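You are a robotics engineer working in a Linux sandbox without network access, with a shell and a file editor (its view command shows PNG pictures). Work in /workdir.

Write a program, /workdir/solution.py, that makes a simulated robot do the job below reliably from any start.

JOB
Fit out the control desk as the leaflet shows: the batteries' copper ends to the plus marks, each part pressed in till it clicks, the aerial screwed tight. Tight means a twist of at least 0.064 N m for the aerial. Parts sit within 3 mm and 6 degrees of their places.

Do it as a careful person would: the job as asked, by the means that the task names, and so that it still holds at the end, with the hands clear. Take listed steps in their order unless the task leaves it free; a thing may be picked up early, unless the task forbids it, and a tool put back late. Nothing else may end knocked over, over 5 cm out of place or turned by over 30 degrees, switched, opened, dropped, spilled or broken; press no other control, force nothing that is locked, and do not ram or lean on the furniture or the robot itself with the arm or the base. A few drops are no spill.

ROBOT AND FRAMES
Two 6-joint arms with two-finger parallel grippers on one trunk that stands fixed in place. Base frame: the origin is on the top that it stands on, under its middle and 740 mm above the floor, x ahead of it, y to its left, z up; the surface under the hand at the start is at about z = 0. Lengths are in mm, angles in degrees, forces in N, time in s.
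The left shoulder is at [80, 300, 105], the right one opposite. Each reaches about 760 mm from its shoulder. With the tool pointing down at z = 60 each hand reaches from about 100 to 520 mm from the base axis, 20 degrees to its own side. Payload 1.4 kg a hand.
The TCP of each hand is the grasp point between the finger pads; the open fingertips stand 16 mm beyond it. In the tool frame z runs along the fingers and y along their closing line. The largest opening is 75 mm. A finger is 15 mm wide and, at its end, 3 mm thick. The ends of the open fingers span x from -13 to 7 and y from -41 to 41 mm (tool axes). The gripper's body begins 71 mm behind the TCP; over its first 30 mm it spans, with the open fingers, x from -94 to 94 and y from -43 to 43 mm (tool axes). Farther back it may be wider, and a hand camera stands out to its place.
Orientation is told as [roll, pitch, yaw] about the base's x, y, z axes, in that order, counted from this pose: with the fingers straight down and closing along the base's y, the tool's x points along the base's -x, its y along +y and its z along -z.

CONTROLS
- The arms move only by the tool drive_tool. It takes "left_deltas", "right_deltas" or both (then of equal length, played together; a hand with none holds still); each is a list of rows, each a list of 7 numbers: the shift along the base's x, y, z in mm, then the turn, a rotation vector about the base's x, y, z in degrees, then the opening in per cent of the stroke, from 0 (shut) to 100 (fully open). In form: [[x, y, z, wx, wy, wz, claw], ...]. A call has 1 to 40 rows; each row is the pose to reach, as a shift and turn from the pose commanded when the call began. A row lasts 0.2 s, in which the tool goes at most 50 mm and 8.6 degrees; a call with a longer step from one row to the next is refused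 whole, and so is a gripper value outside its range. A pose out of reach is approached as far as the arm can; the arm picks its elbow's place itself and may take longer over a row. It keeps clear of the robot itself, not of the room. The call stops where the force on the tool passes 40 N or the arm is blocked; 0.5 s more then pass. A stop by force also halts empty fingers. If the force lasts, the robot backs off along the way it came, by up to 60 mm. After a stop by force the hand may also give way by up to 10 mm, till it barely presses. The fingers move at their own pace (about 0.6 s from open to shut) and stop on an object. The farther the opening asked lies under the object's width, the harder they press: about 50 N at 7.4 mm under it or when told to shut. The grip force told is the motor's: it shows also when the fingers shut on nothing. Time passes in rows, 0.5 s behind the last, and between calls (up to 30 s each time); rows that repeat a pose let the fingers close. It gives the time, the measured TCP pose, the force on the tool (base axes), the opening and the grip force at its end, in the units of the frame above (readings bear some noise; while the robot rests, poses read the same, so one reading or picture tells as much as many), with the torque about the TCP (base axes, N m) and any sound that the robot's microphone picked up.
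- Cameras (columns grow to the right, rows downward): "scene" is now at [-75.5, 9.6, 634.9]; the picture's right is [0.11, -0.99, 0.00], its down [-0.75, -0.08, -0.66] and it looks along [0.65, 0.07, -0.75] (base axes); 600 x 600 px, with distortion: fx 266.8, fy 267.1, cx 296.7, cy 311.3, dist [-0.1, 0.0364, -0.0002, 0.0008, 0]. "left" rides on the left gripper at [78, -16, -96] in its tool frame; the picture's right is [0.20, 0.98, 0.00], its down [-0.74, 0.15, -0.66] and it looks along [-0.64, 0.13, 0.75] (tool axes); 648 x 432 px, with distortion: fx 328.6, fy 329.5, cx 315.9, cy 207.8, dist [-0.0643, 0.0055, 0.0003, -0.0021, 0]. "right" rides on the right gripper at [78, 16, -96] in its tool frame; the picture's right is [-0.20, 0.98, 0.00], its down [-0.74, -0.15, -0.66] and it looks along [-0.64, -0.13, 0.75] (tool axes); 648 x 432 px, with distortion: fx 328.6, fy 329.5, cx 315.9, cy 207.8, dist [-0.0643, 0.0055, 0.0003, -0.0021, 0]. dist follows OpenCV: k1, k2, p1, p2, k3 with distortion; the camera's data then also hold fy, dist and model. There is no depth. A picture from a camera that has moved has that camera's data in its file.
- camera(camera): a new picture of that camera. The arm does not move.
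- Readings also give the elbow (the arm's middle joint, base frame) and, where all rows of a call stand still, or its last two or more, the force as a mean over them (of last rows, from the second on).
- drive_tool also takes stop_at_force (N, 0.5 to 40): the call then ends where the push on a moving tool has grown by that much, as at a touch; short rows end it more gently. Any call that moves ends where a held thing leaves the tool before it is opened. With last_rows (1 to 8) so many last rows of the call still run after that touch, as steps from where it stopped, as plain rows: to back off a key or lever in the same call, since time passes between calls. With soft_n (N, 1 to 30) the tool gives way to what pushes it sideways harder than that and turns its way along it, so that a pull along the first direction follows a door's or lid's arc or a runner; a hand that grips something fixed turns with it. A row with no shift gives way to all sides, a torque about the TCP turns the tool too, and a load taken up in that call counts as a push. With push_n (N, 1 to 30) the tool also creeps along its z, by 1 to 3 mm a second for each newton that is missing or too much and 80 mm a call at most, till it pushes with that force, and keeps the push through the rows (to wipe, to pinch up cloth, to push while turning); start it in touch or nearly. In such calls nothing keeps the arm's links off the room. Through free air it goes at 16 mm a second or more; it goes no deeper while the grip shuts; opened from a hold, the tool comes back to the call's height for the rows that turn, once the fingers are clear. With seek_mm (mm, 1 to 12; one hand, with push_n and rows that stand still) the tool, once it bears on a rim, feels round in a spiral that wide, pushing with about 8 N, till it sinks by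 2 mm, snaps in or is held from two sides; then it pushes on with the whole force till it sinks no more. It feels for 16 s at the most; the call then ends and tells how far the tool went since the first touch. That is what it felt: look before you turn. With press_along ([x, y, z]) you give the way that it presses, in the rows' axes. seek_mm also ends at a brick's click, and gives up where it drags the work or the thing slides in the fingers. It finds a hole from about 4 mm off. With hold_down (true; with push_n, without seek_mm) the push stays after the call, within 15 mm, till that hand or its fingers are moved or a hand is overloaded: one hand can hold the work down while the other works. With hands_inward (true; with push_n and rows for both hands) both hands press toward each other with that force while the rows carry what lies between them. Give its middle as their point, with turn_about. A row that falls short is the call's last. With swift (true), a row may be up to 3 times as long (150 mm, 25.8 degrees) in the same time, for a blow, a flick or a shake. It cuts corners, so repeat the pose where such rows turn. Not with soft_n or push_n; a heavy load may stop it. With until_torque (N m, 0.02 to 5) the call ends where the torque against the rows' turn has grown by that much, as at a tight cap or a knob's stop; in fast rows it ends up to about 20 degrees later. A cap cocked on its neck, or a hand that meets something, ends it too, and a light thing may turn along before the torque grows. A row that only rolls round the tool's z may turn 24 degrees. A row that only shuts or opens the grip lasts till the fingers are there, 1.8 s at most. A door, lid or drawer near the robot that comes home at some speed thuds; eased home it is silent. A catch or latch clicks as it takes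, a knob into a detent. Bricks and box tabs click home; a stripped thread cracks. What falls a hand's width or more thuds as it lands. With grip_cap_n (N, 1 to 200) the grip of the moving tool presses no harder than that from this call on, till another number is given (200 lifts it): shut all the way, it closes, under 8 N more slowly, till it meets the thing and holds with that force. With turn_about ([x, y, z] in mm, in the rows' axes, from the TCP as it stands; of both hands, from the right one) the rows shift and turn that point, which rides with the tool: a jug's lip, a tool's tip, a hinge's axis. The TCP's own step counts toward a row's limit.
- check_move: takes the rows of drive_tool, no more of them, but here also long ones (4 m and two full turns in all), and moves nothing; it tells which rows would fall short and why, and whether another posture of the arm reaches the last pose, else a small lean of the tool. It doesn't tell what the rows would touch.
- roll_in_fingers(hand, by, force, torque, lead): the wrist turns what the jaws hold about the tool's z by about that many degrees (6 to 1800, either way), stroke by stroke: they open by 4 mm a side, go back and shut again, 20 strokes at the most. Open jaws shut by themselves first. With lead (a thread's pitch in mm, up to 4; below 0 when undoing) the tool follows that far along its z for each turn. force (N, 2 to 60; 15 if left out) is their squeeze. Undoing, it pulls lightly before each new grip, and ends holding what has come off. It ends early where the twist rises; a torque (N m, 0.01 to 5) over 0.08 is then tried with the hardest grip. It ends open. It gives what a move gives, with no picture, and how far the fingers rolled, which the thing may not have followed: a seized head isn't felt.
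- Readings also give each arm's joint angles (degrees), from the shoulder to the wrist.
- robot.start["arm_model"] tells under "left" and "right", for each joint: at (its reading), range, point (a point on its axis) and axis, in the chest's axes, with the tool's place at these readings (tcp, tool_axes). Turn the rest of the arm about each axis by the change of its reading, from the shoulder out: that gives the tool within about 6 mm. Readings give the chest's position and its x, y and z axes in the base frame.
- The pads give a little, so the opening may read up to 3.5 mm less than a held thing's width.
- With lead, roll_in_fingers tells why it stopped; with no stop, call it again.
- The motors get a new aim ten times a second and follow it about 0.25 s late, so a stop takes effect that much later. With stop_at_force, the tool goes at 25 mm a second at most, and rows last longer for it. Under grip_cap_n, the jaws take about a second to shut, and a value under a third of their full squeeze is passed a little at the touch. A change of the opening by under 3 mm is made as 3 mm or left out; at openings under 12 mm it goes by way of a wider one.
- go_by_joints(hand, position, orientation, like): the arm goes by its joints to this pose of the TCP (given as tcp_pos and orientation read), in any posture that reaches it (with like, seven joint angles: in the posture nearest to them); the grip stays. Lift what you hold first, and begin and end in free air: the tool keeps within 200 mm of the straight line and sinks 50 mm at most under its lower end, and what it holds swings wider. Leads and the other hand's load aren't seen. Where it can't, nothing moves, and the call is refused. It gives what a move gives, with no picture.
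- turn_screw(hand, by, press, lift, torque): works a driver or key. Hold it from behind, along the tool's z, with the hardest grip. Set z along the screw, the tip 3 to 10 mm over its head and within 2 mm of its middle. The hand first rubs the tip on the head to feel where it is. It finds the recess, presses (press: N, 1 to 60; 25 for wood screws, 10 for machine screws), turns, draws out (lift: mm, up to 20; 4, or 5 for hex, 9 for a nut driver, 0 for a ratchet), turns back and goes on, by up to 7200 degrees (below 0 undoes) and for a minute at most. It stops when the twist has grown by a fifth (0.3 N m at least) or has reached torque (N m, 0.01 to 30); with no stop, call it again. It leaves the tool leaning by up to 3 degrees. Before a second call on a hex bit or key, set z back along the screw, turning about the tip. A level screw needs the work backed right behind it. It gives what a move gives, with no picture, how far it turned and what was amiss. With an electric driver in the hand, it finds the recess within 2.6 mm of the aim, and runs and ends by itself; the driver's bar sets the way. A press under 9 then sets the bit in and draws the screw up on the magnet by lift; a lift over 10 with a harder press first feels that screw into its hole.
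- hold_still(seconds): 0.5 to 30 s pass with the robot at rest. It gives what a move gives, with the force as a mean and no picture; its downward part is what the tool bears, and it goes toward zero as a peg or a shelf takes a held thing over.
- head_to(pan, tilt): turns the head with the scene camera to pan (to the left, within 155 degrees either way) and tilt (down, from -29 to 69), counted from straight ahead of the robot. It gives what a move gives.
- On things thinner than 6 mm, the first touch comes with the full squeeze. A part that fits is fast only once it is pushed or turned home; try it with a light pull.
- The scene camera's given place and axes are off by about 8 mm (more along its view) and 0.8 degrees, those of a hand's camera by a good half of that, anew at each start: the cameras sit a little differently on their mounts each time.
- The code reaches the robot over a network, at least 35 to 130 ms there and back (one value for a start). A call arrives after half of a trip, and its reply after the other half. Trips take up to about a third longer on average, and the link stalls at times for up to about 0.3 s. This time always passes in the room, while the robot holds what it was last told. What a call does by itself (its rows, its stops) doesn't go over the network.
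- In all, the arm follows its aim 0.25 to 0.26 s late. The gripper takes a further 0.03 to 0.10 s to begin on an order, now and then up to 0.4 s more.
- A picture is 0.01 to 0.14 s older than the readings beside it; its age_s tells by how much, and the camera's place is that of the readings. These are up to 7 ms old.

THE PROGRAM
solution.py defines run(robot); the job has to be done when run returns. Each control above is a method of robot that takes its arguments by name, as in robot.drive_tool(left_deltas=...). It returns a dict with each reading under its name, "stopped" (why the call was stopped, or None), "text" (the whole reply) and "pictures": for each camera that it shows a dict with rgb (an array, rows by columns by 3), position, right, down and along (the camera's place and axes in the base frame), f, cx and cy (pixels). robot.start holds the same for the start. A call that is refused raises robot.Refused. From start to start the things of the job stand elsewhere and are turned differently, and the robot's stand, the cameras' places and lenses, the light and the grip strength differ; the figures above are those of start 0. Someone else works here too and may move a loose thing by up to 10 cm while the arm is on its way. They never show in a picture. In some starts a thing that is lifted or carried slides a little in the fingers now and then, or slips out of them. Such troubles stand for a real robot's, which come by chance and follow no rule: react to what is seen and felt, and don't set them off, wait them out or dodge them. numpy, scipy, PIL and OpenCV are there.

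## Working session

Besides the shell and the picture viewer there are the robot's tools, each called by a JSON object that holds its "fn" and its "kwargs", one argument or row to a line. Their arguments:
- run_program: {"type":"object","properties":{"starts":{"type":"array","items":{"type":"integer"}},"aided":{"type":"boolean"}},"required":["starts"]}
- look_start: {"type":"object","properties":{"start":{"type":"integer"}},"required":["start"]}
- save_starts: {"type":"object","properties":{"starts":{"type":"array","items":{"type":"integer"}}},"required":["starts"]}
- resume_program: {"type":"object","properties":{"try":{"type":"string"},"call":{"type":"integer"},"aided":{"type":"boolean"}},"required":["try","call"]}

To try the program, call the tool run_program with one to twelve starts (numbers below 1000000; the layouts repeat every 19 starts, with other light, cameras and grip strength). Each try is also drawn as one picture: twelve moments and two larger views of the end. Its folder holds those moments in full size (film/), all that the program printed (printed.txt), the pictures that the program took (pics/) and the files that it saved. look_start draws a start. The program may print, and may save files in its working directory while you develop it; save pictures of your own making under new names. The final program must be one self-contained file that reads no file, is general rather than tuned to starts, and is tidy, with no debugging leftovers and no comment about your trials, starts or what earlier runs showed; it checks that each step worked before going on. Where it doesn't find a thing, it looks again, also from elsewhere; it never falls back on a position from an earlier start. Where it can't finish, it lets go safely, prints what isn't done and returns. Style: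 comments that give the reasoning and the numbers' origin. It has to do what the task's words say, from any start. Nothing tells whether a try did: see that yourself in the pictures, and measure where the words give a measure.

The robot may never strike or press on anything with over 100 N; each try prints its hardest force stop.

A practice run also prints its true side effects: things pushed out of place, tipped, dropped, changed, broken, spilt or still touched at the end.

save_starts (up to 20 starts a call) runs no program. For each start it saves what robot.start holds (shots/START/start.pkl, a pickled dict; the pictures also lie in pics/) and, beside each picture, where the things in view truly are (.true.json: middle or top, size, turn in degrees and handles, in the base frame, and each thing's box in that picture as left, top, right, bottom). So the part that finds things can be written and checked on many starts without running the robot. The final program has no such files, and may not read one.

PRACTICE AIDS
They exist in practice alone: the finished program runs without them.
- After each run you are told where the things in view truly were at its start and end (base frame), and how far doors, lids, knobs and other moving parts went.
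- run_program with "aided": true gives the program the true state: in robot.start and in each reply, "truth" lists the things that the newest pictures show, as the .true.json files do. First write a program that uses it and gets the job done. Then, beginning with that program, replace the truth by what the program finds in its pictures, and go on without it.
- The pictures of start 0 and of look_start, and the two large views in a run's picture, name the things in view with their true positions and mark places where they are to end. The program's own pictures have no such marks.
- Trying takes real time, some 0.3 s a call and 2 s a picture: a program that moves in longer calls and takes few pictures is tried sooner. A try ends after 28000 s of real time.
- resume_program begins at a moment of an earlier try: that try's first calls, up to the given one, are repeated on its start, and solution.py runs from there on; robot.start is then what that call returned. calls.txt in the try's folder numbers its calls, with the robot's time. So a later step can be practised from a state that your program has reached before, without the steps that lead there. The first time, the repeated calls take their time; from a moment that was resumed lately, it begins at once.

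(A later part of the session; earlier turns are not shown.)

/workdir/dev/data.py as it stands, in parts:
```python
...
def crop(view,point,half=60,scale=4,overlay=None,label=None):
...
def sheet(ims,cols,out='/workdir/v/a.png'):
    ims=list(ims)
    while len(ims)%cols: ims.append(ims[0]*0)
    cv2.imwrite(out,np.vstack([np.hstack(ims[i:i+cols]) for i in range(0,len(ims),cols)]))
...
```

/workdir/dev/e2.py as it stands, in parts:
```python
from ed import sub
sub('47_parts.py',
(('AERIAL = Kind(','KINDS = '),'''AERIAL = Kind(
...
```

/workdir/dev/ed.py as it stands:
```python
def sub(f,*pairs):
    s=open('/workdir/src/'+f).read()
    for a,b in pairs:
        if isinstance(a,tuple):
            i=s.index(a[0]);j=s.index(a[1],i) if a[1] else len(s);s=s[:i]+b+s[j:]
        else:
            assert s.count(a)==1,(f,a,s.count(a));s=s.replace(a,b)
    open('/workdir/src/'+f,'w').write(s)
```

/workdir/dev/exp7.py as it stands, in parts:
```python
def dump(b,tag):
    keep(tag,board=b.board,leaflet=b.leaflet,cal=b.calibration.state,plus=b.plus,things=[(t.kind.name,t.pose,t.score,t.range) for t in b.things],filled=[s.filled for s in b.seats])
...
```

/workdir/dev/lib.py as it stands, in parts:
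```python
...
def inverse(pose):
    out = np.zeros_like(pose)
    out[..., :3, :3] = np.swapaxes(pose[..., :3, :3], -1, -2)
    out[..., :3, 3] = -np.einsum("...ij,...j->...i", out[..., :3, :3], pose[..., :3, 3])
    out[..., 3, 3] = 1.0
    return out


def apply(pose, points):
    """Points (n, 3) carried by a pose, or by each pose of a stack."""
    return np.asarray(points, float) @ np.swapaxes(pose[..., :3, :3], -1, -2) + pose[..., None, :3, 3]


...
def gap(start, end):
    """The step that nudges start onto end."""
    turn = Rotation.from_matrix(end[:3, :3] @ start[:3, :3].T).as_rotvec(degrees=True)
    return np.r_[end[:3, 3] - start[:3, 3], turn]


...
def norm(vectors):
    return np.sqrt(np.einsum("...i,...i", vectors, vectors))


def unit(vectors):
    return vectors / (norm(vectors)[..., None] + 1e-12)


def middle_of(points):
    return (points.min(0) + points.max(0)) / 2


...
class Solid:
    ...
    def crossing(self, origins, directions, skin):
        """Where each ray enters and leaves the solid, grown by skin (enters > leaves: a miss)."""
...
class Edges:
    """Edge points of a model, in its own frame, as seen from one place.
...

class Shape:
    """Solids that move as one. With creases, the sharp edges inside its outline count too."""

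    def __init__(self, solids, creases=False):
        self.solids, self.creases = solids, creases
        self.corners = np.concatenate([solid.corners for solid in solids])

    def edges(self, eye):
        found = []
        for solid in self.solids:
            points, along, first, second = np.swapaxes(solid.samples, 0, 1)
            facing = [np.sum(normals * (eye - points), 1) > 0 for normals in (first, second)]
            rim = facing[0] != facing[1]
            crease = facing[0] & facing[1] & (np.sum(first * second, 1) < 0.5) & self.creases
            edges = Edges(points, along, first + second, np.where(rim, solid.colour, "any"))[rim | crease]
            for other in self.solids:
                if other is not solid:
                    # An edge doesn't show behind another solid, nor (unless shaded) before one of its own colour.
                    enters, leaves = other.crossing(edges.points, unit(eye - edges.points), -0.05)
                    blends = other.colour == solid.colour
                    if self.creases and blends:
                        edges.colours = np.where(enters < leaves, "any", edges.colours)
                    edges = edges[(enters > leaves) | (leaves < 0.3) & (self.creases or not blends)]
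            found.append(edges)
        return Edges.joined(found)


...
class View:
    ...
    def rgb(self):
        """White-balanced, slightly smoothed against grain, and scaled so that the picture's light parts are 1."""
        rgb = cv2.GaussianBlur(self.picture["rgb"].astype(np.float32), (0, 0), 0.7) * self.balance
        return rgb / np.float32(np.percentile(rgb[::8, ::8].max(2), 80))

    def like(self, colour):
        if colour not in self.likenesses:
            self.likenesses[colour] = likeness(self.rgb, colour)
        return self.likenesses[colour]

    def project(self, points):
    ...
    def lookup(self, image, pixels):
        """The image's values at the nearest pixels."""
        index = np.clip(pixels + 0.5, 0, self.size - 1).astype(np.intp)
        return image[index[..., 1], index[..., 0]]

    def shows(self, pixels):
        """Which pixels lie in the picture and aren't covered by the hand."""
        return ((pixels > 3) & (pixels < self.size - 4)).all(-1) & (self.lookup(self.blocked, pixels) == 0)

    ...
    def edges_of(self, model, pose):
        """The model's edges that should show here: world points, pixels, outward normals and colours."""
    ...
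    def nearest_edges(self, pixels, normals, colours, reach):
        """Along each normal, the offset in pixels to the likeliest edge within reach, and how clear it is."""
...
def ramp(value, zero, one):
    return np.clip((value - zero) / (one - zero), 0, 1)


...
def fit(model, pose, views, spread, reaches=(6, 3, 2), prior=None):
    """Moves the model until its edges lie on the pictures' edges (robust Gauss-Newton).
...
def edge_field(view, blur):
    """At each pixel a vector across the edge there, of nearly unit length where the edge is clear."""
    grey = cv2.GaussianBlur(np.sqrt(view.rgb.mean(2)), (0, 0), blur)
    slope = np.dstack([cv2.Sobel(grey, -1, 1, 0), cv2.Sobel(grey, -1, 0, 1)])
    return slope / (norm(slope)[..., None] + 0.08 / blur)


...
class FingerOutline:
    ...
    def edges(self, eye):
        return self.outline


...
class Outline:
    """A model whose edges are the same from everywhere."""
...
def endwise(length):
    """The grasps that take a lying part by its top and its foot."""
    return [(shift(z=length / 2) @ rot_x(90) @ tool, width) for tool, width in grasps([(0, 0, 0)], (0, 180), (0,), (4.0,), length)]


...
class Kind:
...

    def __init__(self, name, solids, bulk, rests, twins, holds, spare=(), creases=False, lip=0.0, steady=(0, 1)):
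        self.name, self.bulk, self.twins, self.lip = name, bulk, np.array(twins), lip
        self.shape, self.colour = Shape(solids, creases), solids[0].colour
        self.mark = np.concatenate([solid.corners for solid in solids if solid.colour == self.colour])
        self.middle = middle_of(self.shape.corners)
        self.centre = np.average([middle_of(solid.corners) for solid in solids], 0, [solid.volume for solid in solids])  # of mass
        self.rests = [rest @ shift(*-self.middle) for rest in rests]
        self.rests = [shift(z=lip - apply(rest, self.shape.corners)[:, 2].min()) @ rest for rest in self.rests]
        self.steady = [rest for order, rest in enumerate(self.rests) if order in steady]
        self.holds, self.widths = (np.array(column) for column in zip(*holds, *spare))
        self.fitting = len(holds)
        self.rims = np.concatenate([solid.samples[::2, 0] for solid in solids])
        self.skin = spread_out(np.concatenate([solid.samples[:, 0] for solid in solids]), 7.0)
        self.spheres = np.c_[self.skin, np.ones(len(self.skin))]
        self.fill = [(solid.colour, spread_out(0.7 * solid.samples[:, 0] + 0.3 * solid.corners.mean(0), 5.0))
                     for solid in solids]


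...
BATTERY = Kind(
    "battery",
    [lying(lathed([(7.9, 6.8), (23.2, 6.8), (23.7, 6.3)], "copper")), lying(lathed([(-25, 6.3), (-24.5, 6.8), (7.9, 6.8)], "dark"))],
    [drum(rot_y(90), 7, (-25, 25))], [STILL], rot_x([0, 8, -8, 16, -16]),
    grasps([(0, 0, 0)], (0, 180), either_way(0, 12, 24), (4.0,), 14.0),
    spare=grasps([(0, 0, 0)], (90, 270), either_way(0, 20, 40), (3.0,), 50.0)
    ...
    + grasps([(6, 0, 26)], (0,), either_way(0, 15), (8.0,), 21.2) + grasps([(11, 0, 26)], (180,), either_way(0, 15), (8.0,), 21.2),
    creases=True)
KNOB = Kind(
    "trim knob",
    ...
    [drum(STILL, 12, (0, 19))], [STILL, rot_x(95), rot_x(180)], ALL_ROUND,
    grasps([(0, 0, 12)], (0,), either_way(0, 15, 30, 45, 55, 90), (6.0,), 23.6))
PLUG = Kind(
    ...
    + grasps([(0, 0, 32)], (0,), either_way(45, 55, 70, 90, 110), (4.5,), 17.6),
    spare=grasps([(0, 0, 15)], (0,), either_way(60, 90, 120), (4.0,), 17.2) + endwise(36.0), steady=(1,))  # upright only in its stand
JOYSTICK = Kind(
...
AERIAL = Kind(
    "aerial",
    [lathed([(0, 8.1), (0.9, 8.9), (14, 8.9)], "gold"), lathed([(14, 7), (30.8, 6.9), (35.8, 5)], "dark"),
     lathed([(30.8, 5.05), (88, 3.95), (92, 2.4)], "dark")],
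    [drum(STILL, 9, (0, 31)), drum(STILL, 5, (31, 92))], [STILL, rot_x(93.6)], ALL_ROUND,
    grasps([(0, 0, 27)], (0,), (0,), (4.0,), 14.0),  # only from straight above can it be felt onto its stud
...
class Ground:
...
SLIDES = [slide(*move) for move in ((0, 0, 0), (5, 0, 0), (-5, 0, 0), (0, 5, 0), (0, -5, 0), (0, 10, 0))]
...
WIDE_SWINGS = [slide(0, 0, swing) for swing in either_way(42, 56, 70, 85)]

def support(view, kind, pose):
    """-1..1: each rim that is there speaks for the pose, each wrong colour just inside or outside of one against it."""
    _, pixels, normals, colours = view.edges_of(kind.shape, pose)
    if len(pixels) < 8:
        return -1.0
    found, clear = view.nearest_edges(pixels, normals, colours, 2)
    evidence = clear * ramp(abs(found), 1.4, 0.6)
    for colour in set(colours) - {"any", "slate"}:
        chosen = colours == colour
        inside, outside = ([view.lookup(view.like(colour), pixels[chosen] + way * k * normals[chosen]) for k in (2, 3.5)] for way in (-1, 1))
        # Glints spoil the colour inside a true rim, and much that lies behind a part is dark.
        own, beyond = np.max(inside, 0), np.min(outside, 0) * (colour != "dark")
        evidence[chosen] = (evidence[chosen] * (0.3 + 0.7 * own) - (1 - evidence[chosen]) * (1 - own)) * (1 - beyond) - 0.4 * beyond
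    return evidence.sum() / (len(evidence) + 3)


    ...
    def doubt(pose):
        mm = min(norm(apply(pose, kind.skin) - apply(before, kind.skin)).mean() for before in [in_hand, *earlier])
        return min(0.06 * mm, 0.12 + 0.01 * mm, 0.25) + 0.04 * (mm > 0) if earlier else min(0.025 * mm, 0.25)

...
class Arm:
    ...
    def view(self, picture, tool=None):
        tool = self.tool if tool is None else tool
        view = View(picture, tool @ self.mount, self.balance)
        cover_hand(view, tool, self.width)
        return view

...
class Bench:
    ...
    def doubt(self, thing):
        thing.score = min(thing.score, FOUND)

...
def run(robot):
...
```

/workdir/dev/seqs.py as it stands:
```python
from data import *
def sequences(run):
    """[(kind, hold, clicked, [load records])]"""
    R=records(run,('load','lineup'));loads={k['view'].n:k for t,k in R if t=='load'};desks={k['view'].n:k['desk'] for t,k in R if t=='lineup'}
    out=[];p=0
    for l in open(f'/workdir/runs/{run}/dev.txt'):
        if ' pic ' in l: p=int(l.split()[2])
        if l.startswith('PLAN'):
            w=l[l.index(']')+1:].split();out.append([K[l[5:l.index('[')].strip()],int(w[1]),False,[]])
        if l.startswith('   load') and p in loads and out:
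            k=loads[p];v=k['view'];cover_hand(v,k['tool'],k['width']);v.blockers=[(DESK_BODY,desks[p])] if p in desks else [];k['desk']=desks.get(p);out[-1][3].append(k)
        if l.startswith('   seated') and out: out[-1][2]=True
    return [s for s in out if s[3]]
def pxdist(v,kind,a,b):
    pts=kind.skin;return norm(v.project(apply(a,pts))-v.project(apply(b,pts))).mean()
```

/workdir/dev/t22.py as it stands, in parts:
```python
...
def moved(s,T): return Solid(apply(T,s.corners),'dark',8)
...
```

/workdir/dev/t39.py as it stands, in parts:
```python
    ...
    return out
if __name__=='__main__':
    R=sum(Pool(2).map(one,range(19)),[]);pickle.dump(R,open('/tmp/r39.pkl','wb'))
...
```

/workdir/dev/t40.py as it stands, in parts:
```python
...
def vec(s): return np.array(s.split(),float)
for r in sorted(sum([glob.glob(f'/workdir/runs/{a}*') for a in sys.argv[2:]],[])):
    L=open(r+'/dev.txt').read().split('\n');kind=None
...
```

View /workdir/v/a.png

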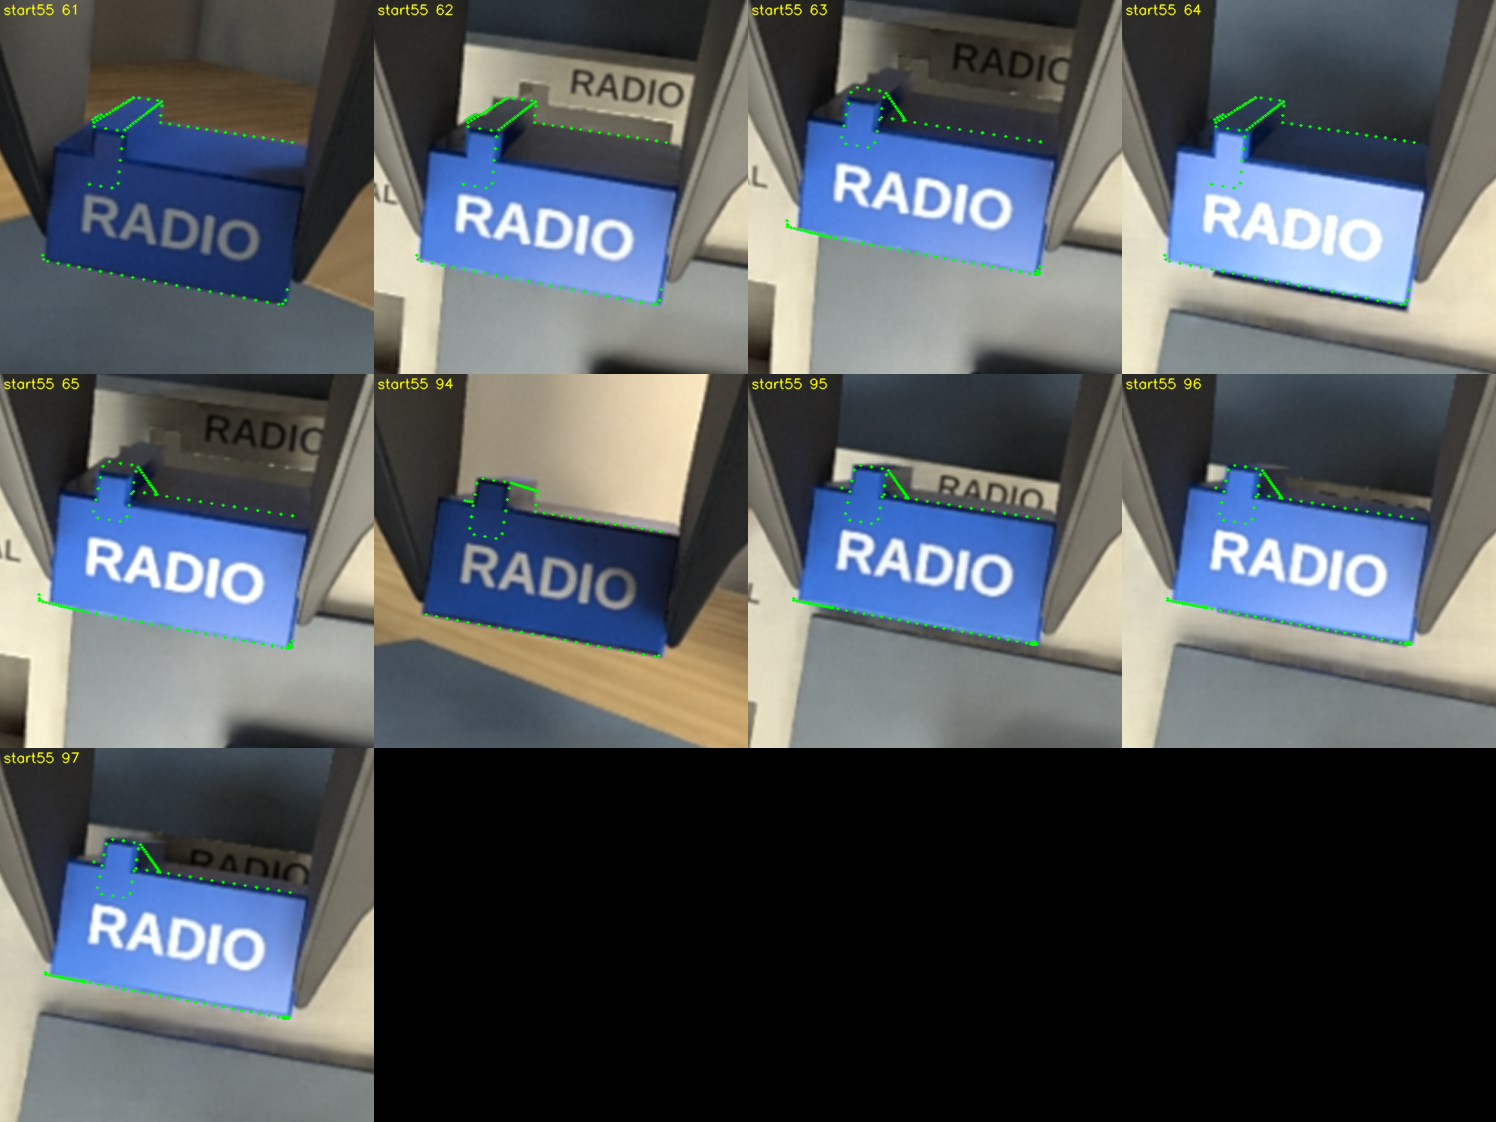

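```bash
cd /workdir/dev && cp lib.py lib018.py && python3 - <<'E'
from ed import sub
sub('20_shapes.py',
(('class Shape:','    def edges(self, eye):'),'''class Shape:
    """Solids that move as one. With creases, the sharp edges inside its outline count too; with lid, the rim of its top face."""

    def __init__(self, solids, creases=False, lid=False):
        self.solids, self.creases = solids, creases
        self.corners = np.concatenate([solid.corners for solid in solids])
        self.top = self.corners[:, 2].max()
        self.lid = self.top - 0.01 if lid else np.inf

'''),
("crease = facing[0] & facing[1] & (np.sum(first * second, 1) < 0.5) & self.creases","crease = facing[0] & facing[1] & ((np.sum(first * second, 1) < 0.5) & self.creases | (points[:, 2] > self.lid))"),
("""                    edges = edges[(enters > leaves) | (leaves < 0.3) & (self.creases or not blends)]""",
"""                    edges = edges[(enters > leaves) | (leaves < 0.3) & (self.creases or not blends or edges.points[:, 2] > self.lid)]"""))
sub('47_parts.py',("creases=False, lip=0.0","creases=False, lid=False, lip=0.0"),("Shape(solids, creases)","Shape(solids, creases, lid)"),
("    creases=True)\nKNOB","    creases=True, lid=True)\nKNOB"),("(6.0,), 23.6))","(6.0,), 23.6), lid=True)"),("endwise(36.0), steady=(1,))","endwise(36.0), lid=True, steady=(1,))"))
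sub('48_finding.py',(("def support(",None),'''def support(view, model, pose):
    """-1..1: each rim that is there speaks for the pose, each wrong colour just inside or outside of one against it."""
    _, pixels, normals, colours = view.edges_of(model, pose)
    if len(pixels) < 8:
        return -1.0
    found, clear = view.nearest_edges(pixels, normals, colours, 2)
    evidence = clear * ramp(abs(found), 1.4, 0.6)
    for colour in set(colours) - {"any", "slate"}:
        chosen = colours == colour
        inside, outside = ([pixels[chosen] + way * k * normals[chosen] for k in (2, 3.5)] for way in (-1, 1))
        # Glints and shade spoil the colour inside a true rim. Outside it much is dark, and the desk has marks in the parts' colours.
        own, shaded = (view.lookup(view.like(each), np.array(inside)).max(0) for each in (colour, "dark"))
        beyond = view.lookup(view.like(colour), np.array(outside)).min(0) * (colour != "dark" and not view.blockers)
        against = (1 - evidence[chosen]) * (1 - own) * (1 - 0.7 * shaded)
        evidence[chosen] = (evidence[chosen] * (0.3 + 0.7 * own) - against) * (1 - beyond) - 0.4 * beyond
    return evidence.sum() / (len(evidence) + 3)


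def edges_on(view, kind, pose):
    """A model of whatever edges show on a part in this picture: rims, creases, print and glints."""
    field = edge_field(view, 0.8)
    pixels = np.argwhere(cv2.Canny(np.uint8(180 * np.sqrt(view.rgb.mean(2).clip(0, 2))), 25, 50, L2gradient=True))[::2, ::-1].astype(float)
    outline = view.project(apply(pose, kind.shape.corners))
    pixels = pixels[view.shows(pixels) & (abs(pixels - middle_of(outline)) < np.ptp(outline, axis=0) / 2 + 3).all(1)]
    if not len(pixels):
        return kind.shape
    camera = inverse(pose) @ view.pose
    rays = view.rays(pixels) @ pose[:3, :3]
    crossings = np.array([solid.crossing(camera[None, :3, 3], rays, 0.6) for solid in kind.shape.solids])
    depth = np.where(crossings[:, 0] < crossings[:, 1], crossings[:, 0], np.inf).min(0)
    across = unit(view.lookup(field, pixels)) @ camera[:3, :2].T
    hit = depth < np.inf
    return Outline(Edges(camera[:3, 3] + depth[hit, None] * rays[hit], np.cross(across, rays)[hit], across[hit], "any"))


def find_in_hand(view, kind, in_hand, earlier):
    """How a part lies in the fingers, from a view in the tool's frame.

    earlier: the views in which it lay as in_hand says. Gives its pose, the support for that, and whether it has moved.
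    """
    def fitted(views, start, mm):
        spread = [mm, 0.2, mm, 0.3, 2 * mm, 0.3] if earlier else [mm, 0.7, mm, 1.5, 2 * mm, 1.5]
        return fit(kind.shape, start, views, spread, (3 * mm + 2, 2 * mm + 1, 3, 2)).pose

    def best(merit, poses, doubt):
        return max(poses, key=lambda pose: merit(pose) - doubt(norm(apply(pose, kind.skin) - apply(in_hand, kind.skin)).mean()))

    def outline(pose):
        return support(view, kind.shape, pose)

    poses = [fitted([view], in_hand, 1.2)]
    for moves, enough in ((SLIDES, 0.8), (WIDE_SWINGS, 0.25)):
        if max(map(outline, poses)) < enough:
            poses += [fitted([view], move @ in_hand, 2.5) for move in moves]
    if not earlier:
        pose = best(outline, poses, lambda mm: min(0.025 * mm, 0.25))
        return pose, outline(pose), True
    # Holes and marks behind a part offer edges of its own shape, so a move has to carry along all that was seen on it.
    marks = edges_on(earlier[-1], kind, in_hand)
    poses += [fit(marks, pose, [view], [1, 0.1, 1, 0.1, 2, 0.1], (3, 2)).pose for pose in [in_hand, *poses]]
    pose = best(lambda pose: outline(pose) + 1.5 * support(view, marks, pose), [in_hand, *poses],
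                lambda mm: min(0.06 * mm, 0.12 + 0.01 * mm, 0.25) + 0.06 * (mm > 0))
    if pose is not in_hand:
        return pose, outline(pose), True
    # It lies still, so all its pictures, with their different backgrounds, bear on one pose.
    views = [*earlier[:2], *earlier[2:][-1:], view]

    def overall(pose):
        return np.mean([support(each, kind.shape, pose) for each in views])

    pose = best(overall, [in_hand, fitted(views, best(overall, poses, lambda mm: 0.015 * mm), 1.0)], lambda mm: 0.015 * mm)
    return pose, overall(pose), False
'''))
E
python3 build.py; cat > t34.py <<'E'
# replay the in-hand estimates with the present lib; lists and shows changes
from seqs import *
import lib,copy
from multiprocessing import Pool
def local(k):
    v=copy.copy(k['view']);B=inverse(k['tool']);v.pose=B@v.pose;v.blockers=[(s,B@w) for s,w in v.blockers];return v
def one(run):
    res=[]
    for kind,hold,ok,L in sequences(run):
        if kind is AERIAL and run<'017': continue
        if len(sys.argv)>2 and not kind.name.startswith(tuple(sys.argv[2].split(','))): continue
        H=OLD[kind.name] if run<'019' else kind.holds
        if run<'018' and kind is BATTERY: pass
        ih=inverse(H[hold]);earlier=[];prev=None
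        for k in L[:14]:
            v=local(k);new,sc,moved=find_in_hand(v,kind,ih,earlier)
            mm=norm(apply(new,kind.skin)-apply(ih,kind.skin)).mean();rec=inverse(k['tool'])@k['pose']
            im=None
            if mm>(2.5 if earlier else 4.5) or sc<0.2:
                c=apply(new,[kind.middle if kind is not AERIAL else (0,0,15)])[0];px=[v.edges_of(kind.shape,p)[1] for p in(ih,new)]
                im=crop(v,c,66,1.6,[(px[0],(0,255,255)),(px[1],(0,255,0))],f'{run[1:].replace("start","")} {v.n} {sc:.2f} {mm:.0f}{"M" if moved else "s"}')
                im=np.hstack([crop(prev,c,66,1.6) if prev else im*0,im])
            res.append((kind.name,sc,mm,moved,bool(earlier),im,run,v.n,gap(ih,new)))
            ih=new;earlier=[v] if moved else earlier+[v];prev=v
    return res
import lib018
OLD={k.name:k.holds for k in lib018.KINDS}
if __name__=='__main__':
    runs=sorted(os.path.basename(r) for a in sys.argv[1].split(',') for r in glob.glob(f'/workdir/runs/{a}*'))
    res=sum(Pool(2).map(one,runs,1),[]);pickle.dump(res,open('/tmp/r34.pkl','wb'))
    for n in K:
        s=np.array([r[1:5] for r in res if r[0]==n],float)
        if len(s): print(n,len(s),'support pct',np.percentile(s[:,0],[0,5,25,50]).round(2).tolist(),'first>4.5:',((s[:,3]==0)&(s[:,1]>4.5)).sum(),'moved',(s[:,2]*s[:,3]).sum(),'moved>2.5',(s[:,2]*s[:,3]*(s[:,1]>2.5)).sum(),'still>2.5',((1-s[:,2])*(s[:,1]>2.5)).sum())
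    ims=[r[5] for r in res if r[5] is not None];print(len(ims))
    if ims: sheet(ims[:28],4)
E
time python3 t34.py 018 radio,arm,trim
```

```text
radio module 100 support pct [0.39, 0.56, 0.65, 0.87] first>4.5: 0 moved 3.0 moved>2.5 0.0 still>2.5 1.0
trim knob 49 support pct [0.7, 0.71, 0.8, 0.83] first>4.5: 0 moved 1.0 moved>2.5 0.0 still>2.5 0.0
arming plug 144 support pct [0.16, 0.48, 0.57, 0.64] first>4.5: 1 moved 16.0 moved>2.5 0.0 still>2.5 1.0
4
real	3m52.841s
user	6m43.705s
sys	0m19.574s
```

```bash
cd /workdir; ls; ls src dev; wc src/*; cat src/10_geometry.py src/20_shapes.py
```

```text
dev
pics
runs
shots
solution.py
src
start0
v
dev:
C0.pkl
C1.pkl
ba0.py
ba1.py
base0.py
build.py
campose.pkl
cl.sh
data.py
devtools.py
e1.py
e2.py
e3.py
e4.py
ed.py
exp1.py
exp10.py
exp2.py
exp3.py
exp4.py
exp5.py
exp6.py
exp7.py
exp8.py
exp9.py
fg.py
fg2.py
flag.py
handmodel.py
kc.pkl
kc.py
kc2.py
kin0.py
layouts.py
lg.sh
lib.py
lib018.py
mock.py
mont.py
own.pkl
plan_view.py
probe.pkl
probe2.pkl
probe3.pkl
pv.py
seg.sh
seqs.py
shape_aerial.pkl
shape_arming.pkl
shape_battery.pkl
shape_cover.pkl
shape_joystick.pkl
shape_radio.pkl
shape_trim.pkl
shapefit.py
src_v1
t1.py
t10.py
t11.py
t12.py
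t13.py
t14.py
t15.py
t16.py
t17.py
t18.py
t19.py
t2.py
t20.py
t21.py
t22.py
t23.py
t24.py
t25.py
t26.py
t27.py
t28.py
t29.py
t3.py
t30.py
t31.py
t32.py
t33.py
t34.py
t35.py
t36.py
t37.py
t38.py
t39.py
t4.py
t40.py
t5.py
t6.py
t7.py
t8.py
t9.py

src:
10_geometry.py
20_shapes.py
25_colours.py
30_vision.py
40_hand.py
45_desk.py
46_room.py
47_parts.py
48_finding.py
50_space.py
55_arm.py
60_bench.py
65_planning.py
70_surveying.py
75_handling.py
78_fitting.py
79_screwing.py
80_job.py
   164    725   5716 src/10_geometry.py
   140    853   6709 src/20_shapes.py
    31    228   1700 src/25_colours.py
   210   1329  10883 src/30_vision.py
    77    490   3738 src/40_hand.py
   152    995   7688 src/45_desk.py
    56    402   3002 src/46_room.py
   141   1025   7909 src/47_parts.py
   272   1839  14225 src/48_finding.py
    82    669   4564 src/50_space.py
   191   1023   8846 src/55_arm.py
   168    916   8222 src/60_bench.py
   207   1516  11681 src/65_planning.py
   156    929   8903 src/70_surveying.py
   143    837   7515 src/75_handling.py
   171   1108   8852 src/78_fitting.py
    89    593   4517 src/79_screwing.py
    82    263   3029 src/80_job.py
  2532  15740 127699 total
import itertools
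from contextlib import contextmanager, suppress
from functools import cached_property

import cv2
import numpy as np
from scipy.spatial import ConvexHull
from scipy.spatial.transform import Rotation

cv2.setNumThreads(1)

# ---------------------------------------------------------------------------
# Poses (4 x 4 matrices, mm and degrees; most helpers take stacks of them)
# ---------------------------------------------------------------------------

UP = np.array([0.0, 0.0, 1.0])


def shift(x=0.0, y=0.0, z=0.0):
    x, y, z = np.broadcast_arrays(x, y, z)
    pose = np.tile(np.eye(4), x.shape + (1, 1))
    pose[..., :3, 3] = np.stack([x, y, z], -1)
    return pose


def _turn(angle, i, j):
    angle = np.radians(np.asarray(angle, float))
    pose = np.tile(np.eye(4), angle.shape + (1, 1))
    pose[..., i, i] = pose[..., j, j] = np.cos(angle)
    pose[..., j, i] = np.sin(angle)
    pose[..., i, j] = -np.sin(angle)
    return pose


def rot_x(angle):
    return _turn(angle, 1, 2)


def rot_y(angle):
    return _turn(angle, 2, 0)


def rot_z(angle):
    return _turn(angle, 0, 1)


def inverse(pose):
    out = np.zeros_like(pose)
    out[..., :3, :3] = np.swapaxes(pose[..., :3, :3], -1, -2)
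    out[..., :3, 3] = -np.einsum("...ij,...j->...i", out[..., :3, :3], pose[..., :3, 3])
    out[..., 3, 3] = 1.0
    return out


def apply(pose, points):
    """Points (n, 3) carried by a pose, or by each pose of a stack."""
    return np.asarray(points, float) @ np.swapaxes(pose[..., :3, :3], -1, -2) + pose[..., None, :3, 3]


def nudged(pose, step):
    """The pose shifted by step[:3] and turned about its own origin by the rotation vector step[3:]."""
    out = pose.copy()
    out[:3, :3] = Rotation.from_rotvec(step[3:], degrees=True).as_matrix() @ pose[:3, :3]
    out[:3, 3] += step[:3]
    return out


def gap(start, end):
    """The step that nudges start onto end."""
    turn = Rotation.from_matrix(end[:3, :3] @ start[:3, :3].T).as_rotvec(degrees=True)
    return np.r_[end[:3, 3] - start[:3, 3], turn]


def apart(a, b):
    """Distance and angle between two poses."""
    step = gap(a, b)
    return norm(step[:3]), norm(step[3:])


def norm(vectors):
    return np.sqrt(np.einsum("...i,...i", vectors, vectors))


def unit(vectors):
    return vectors / (norm(vectors)[..., None] + 1e-12)


def middle_of(points):
    return (points.min(0) + points.max(0)) / 2


def heading(vector):
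    return np.degrees(np.arctan2(vector[1], vector[0]))


def level(pose, z):
    """The pose set level at this height."""
    return shift(*pose[:2, 3], z) @ rot_z(heading(pose[:2, 0]))


def angle_between(a, b):
    return np.degrees(np.arccos(np.clip(np.sum(unit(a) * unit(b), -1), -1, 1)))


def grid(*axes):
    """All combinations of the given values, one array an axis."""
    return [a.ravel() for a in np.meshgrid(*axes, indexing="ij")]


# ---------------------------------------------------------------------------
# Arm kinematics. The lengths are those of robot.start["arm_model"]. The joints
# are counted alike for both arms: base yaw, shoulder, elbow, wrist pitch, wrist
# yaw, roll, with all but the elbow at zero when the tool points straight ahead.
# ---------------------------------------------------------------------------

SIDE = {"left": 1, "right": -1}
BASE = {hand: np.array([60.0, 300.0 * side, 0.0]) for hand, side in SIDE.items()}
SHOULDER = (20.0, 105.0)
UPPER_ARM = 264.0
FOREARM = (245.0, 60.0)
WRIST = 74.0
TOOL_OFFSET = (44.0, 0.0, 166.3)  # the TCP lies 44 mm beside the roll axis
JOINT_MIN = np.array([-148.0, -88.0, 2.0, -88.0, -88.0, -118.0])
JOINT_MAX = np.array([148.0, 118.0, 175.0, 88.0, 88.0, 118.0])
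TOOL_DOWN = rot_y(180)  # the tool's axes at orientation [0, 0, 0]


def link_frames(hand, q):
    """Frames at the shoulder, the elbow, the two wrist joints and the TCP."""
    q = np.moveaxis(np.asarray(q, float), -1, 0)
    shoulder = shift(*BASE[hand]) @ rot_z(q[0]) @ shift(SHOULDER[0], 0, SHOULDER[1]) @ rot_y(q[1])
    elbow = shoulder @ shift(z=UPPER_ARM) @ rot_y(q[2] - 90)
    pitch = elbow @ shift(FOREARM[0], 0, FOREARM[1]) @ rot_y(q[3])
    yaw = pitch @ shift(WRIST) @ rot_z(q[4])
    return shoulder, elbow, pitch, yaw, yaw @ rot_x(q[5]) @ rot_y(90) @ shift(*TOOL_OFFSET)


def forward(hand, q):
    return link_frames(hand, q)[-1]


def solve(hand, pose):
    """Joint angles (elbow up) for a tool pose; NaN where the arm is too short."""
    wrist = pose[..., :3, 3] - pose[..., :3, :3] @ TOOL_OFFSET - BASE[hand]
    swing = np.degrees(np.arctan2(wrist[..., 1], wrist[..., 0]))
    local = rot_z(-swing) @ pose @ rot_y(-90)
    yaw = np.degrees(np.arcsin(np.clip(local[..., 1, 0], -1, 1)))
    pitch = np.degrees(np.arctan2(-local[..., 2, 0], local[..., 0, 0]))
    rest = rot_z(-yaw) @ rot_y(-pitch) @ local
    roll = np.degrees(np.arctan2(rest[..., 2, 1], rest[..., 1, 1]))
    out = norm(wrist[..., :2]) - WRIST * np.cos(np.radians(pitch)) - SHOULDER[0]
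    high = wrist[..., 2] + WRIST * np.sin(np.radians(pitch)) - SHOULDER[1]
    span = np.hypot(out, high)
    cosine = (UPPER_ARM**2 + span**2 - np.hypot(*FOREARM) ** 2) / (2 * UPPER_ARM * span)
    lean = np.pi / 2 - np.arctan2(high, out) - np.arccos(np.where(abs(cosine) <= 1, cosine, np.nan))
    slope = np.degrees(np.arctan2(FOREARM[1], FOREARM[0])
                       - np.arctan2(high - UPPER_ARM * np.cos(lean), out - UPPER_ARM * np.sin(lean)))
    lean = np.degrees(lean)
    return np.stack([swing, lean, slope - lean + 90, pitch - slope, yaw, roll], -1)


def joint_room(q):
    """Degrees left to the nearest joint stop; negative where the pose can't be reached."""
    return np.nan_to_num(np.minimum(q - JOINT_MIN, JOINT_MAX - q).min(-1), nan=-99.0)


# ---------------------------------------------------------------------------
# Shapes: everything that is looked for is a union of convex, one-coloured solids
# ---------------------------------------------------------------------------


class Solid:
    """The convex hull of some corners, with points sampled along its edges."""

    def __init__(self, corners, colour, spacing=2.0):
        self.corners, self.colour = np.array(corners, float), colour
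        hull = ConvexHull(self.corners)
        self.planes, self.volume = np.unique(hull.equations.round(5), axis=0), hull.volume
        samples = []
        for face, neighbours in enumerate(hull.neighbors):
            for opposite, other in enumerate(neighbours):
                normals = hull.equations[[face, other], :3]
                if other > face and normals[0] @ normals[1] < 0.9999:
                    a, b = self.corners[np.delete(hull.simplices[face], opposite)]
                    count = max(1, round(norm(b - a) / spacing))
                    samples += [(a + (b - a) * (k + 0.5) / count, unit(b - a), *normals) for k in range(count)]
        self.samples = np.array(samples)  # point, direction, the two faces' normals

    def crossing(self, origins, directions, skin):
        """Where each ray enters and leaves the solid, grown by skin (enters > leaves: a miss)."""
        height = origins @ self.planes[:, :3].T + self.planes[:, 3] - skin
        rate = directions @ self.planes[:, :3].T
        at = -height / np.where(abs(rate) < 1e-9, 1e-9, rate)
        inward = rate <= -1e-9
        return np.where(inward, at, -np.inf).max(1), np.where(inward, np.inf, at).min(1)


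def block(x, y, z, colour):
    return Solid(list(itertools.product(x, y, z)), colour)


def lathed(profile, colour, centre=(0.0, 0.0), sides=24):
    """A convex solid turned about a vertical axis from (height, radius) pairs."""
    angles = np.arange(sides) * 2 * np.pi / sides
    return Solid([(centre[0] + r * np.cos(a), centre[1] + r * np.sin(a), z) for z, r in profile for a in angles], colour)


def hidden_by(solids, pose, points, eye, skin):
    """Which points the solids hide from the eye."""
    back = inverse(pose)
    points, eye = apply(back, points), apply(back, [eye])
    hidden = np.zeros(len(points), bool)
    for solid in solids:
        enters, leaves = solid.crossing(points, eye - points, skin)
        hidden |= (enters < leaves) & (leaves > 0) & (enters < 1)
    return hidden


class Edges:
    """Edge points of a model, in its own frame, as seen from one place.

    outward points from the side that has the named colour to the side that hasn't.
    """

    def __init__(self, points, along, outward, colours):
        self.points, self.along, self.outward = points, along, outward
        self.colours = np.broadcast_to(colours, len(points))

    def __getitem__(self, chosen):
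        return Edges(self.points[chosen], self.along[chosen], self.outward[chosen], self.colours[chosen])

    @staticmethod
    def joined(parts):
        return Edges(*[np.concatenate([getattr(p, name) for p in parts])
                       for name in ("points", "along", "outward", "colours")])

    @staticmethod
    def line(a, b, outward, colour, spacing, margin=0.0):
        a, b = np.array(a, float), np.array(b, float)
        a, b = a + unit(b - a) * margin, b - unit(b - a) * margin
        count = max(1, round(norm(b - a) / spacing))
        points = a + np.outer((np.arange(count) + 0.5) / count, b - a)
        return Edges(points, np.tile(unit(b - a), (count, 1)), np.tile(np.array(outward, float), (count, 1)), colour)

    @staticmethod
    def rectangle(centre, half, colour, spacing, margin=1.5):
        corners = np.array(centre) + np.array([[-1, -1, 0], [1, -1, 0], [1, 1, 0], [-1, 1, 0]]) * [*half, 0]
        return Edges.joined([Edges.line(a, b, np.cross(unit(b - a), UP), colour, spacing, margin)
                             for a, b in zip(corners, np.roll(corners, -1, 0))])

    @staticmethod
    def circle(centre, radius, colour, count):
        outward = rot_z(np.arange(count) * 360 / count)[:, :3, 0]
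        return Edges(np.array(centre) + radius * outward, np.cross(UP, outward), outward, colour)


def chamfered(x, y, z, foot, head, colour):
    """A block whose lower and upper edges are cut back by foot and head."""
    levels = ((z[0], foot), (z[0] + foot, 0), (z[1] - head, 0), (z[1], head))
    return Solid([(a, b, height) for height, cut in levels for a in (x[0] + cut, x[1] - cut) for b in (y[0] + cut, y[1] - cut)], colour)


class Shape:
    """Solids that move as one. With creases, the sharp edges inside its outline count too; with lid, the rim of its top face."""

    def __init__(self, solids, creases=False, lid=False):
        self.solids, self.creases = solids, creases
        self.corners = np.concatenate([solid.corners for solid in solids])
        self.top = self.corners[:, 2].max()
        self.lid = self.top - 0.01 if lid else np.inf

    def edges(self, eye):
        found = []
        for solid in self.solids:
            points, along, first, second = np.swapaxes(solid.samples, 0, 1)
            facing = [np.sum(normals * (eye - points), 1) > 0 for normals in (first, second)]
            rim = facing[0] != facing[1]
            crease = facing[0] & facing[1] & ((np.sum(first * second, 1) < 0.5) & self.creases | (points[:, 2] > self.lid))
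            edges = Edges(points, along, first + second, np.where(rim, solid.colour, "any"))[rim | crease]
            for other in self.solids:
                if other is not solid:
                    # An edge doesn't show behind another solid, nor (unless shaded) before one of its own colour.
                    enters, leaves = other.crossing(edges.points, unit(eye - edges.points), -0.05)
                    blends = other.colour == solid.colour
                    if self.creases and blends:
                        edges.colours = np.where(enters < leaves, "any", edges.colours)
                    edges = edges[(enters > leaves) | (leaves < 0.3) & (self.creases or not blends or edges.points[:, 2] > self.lid)]
            found.append(edges)
        return Edges.joined(found)


def box(pose, x, y, z):
    """A box from its extents in the frame of the pose: (pose of its middle, half sizes)."""
    low, high = np.array([x, y, z], float).T
    return pose @ shift(*(low + high) / 2), (high - low) / 2


def drum(pose, radius, z):
    """A round box about the z axis of the pose: (pose of its middle, [radius, half height])."""
    return pose @ shift(z=(z[0] + z[1]) / 2), np.array([radius, (z[1] - z[0]) / 2])


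def placed(pose, boxes):
    return [(pose @ where, half) for where, half in boxes]
```

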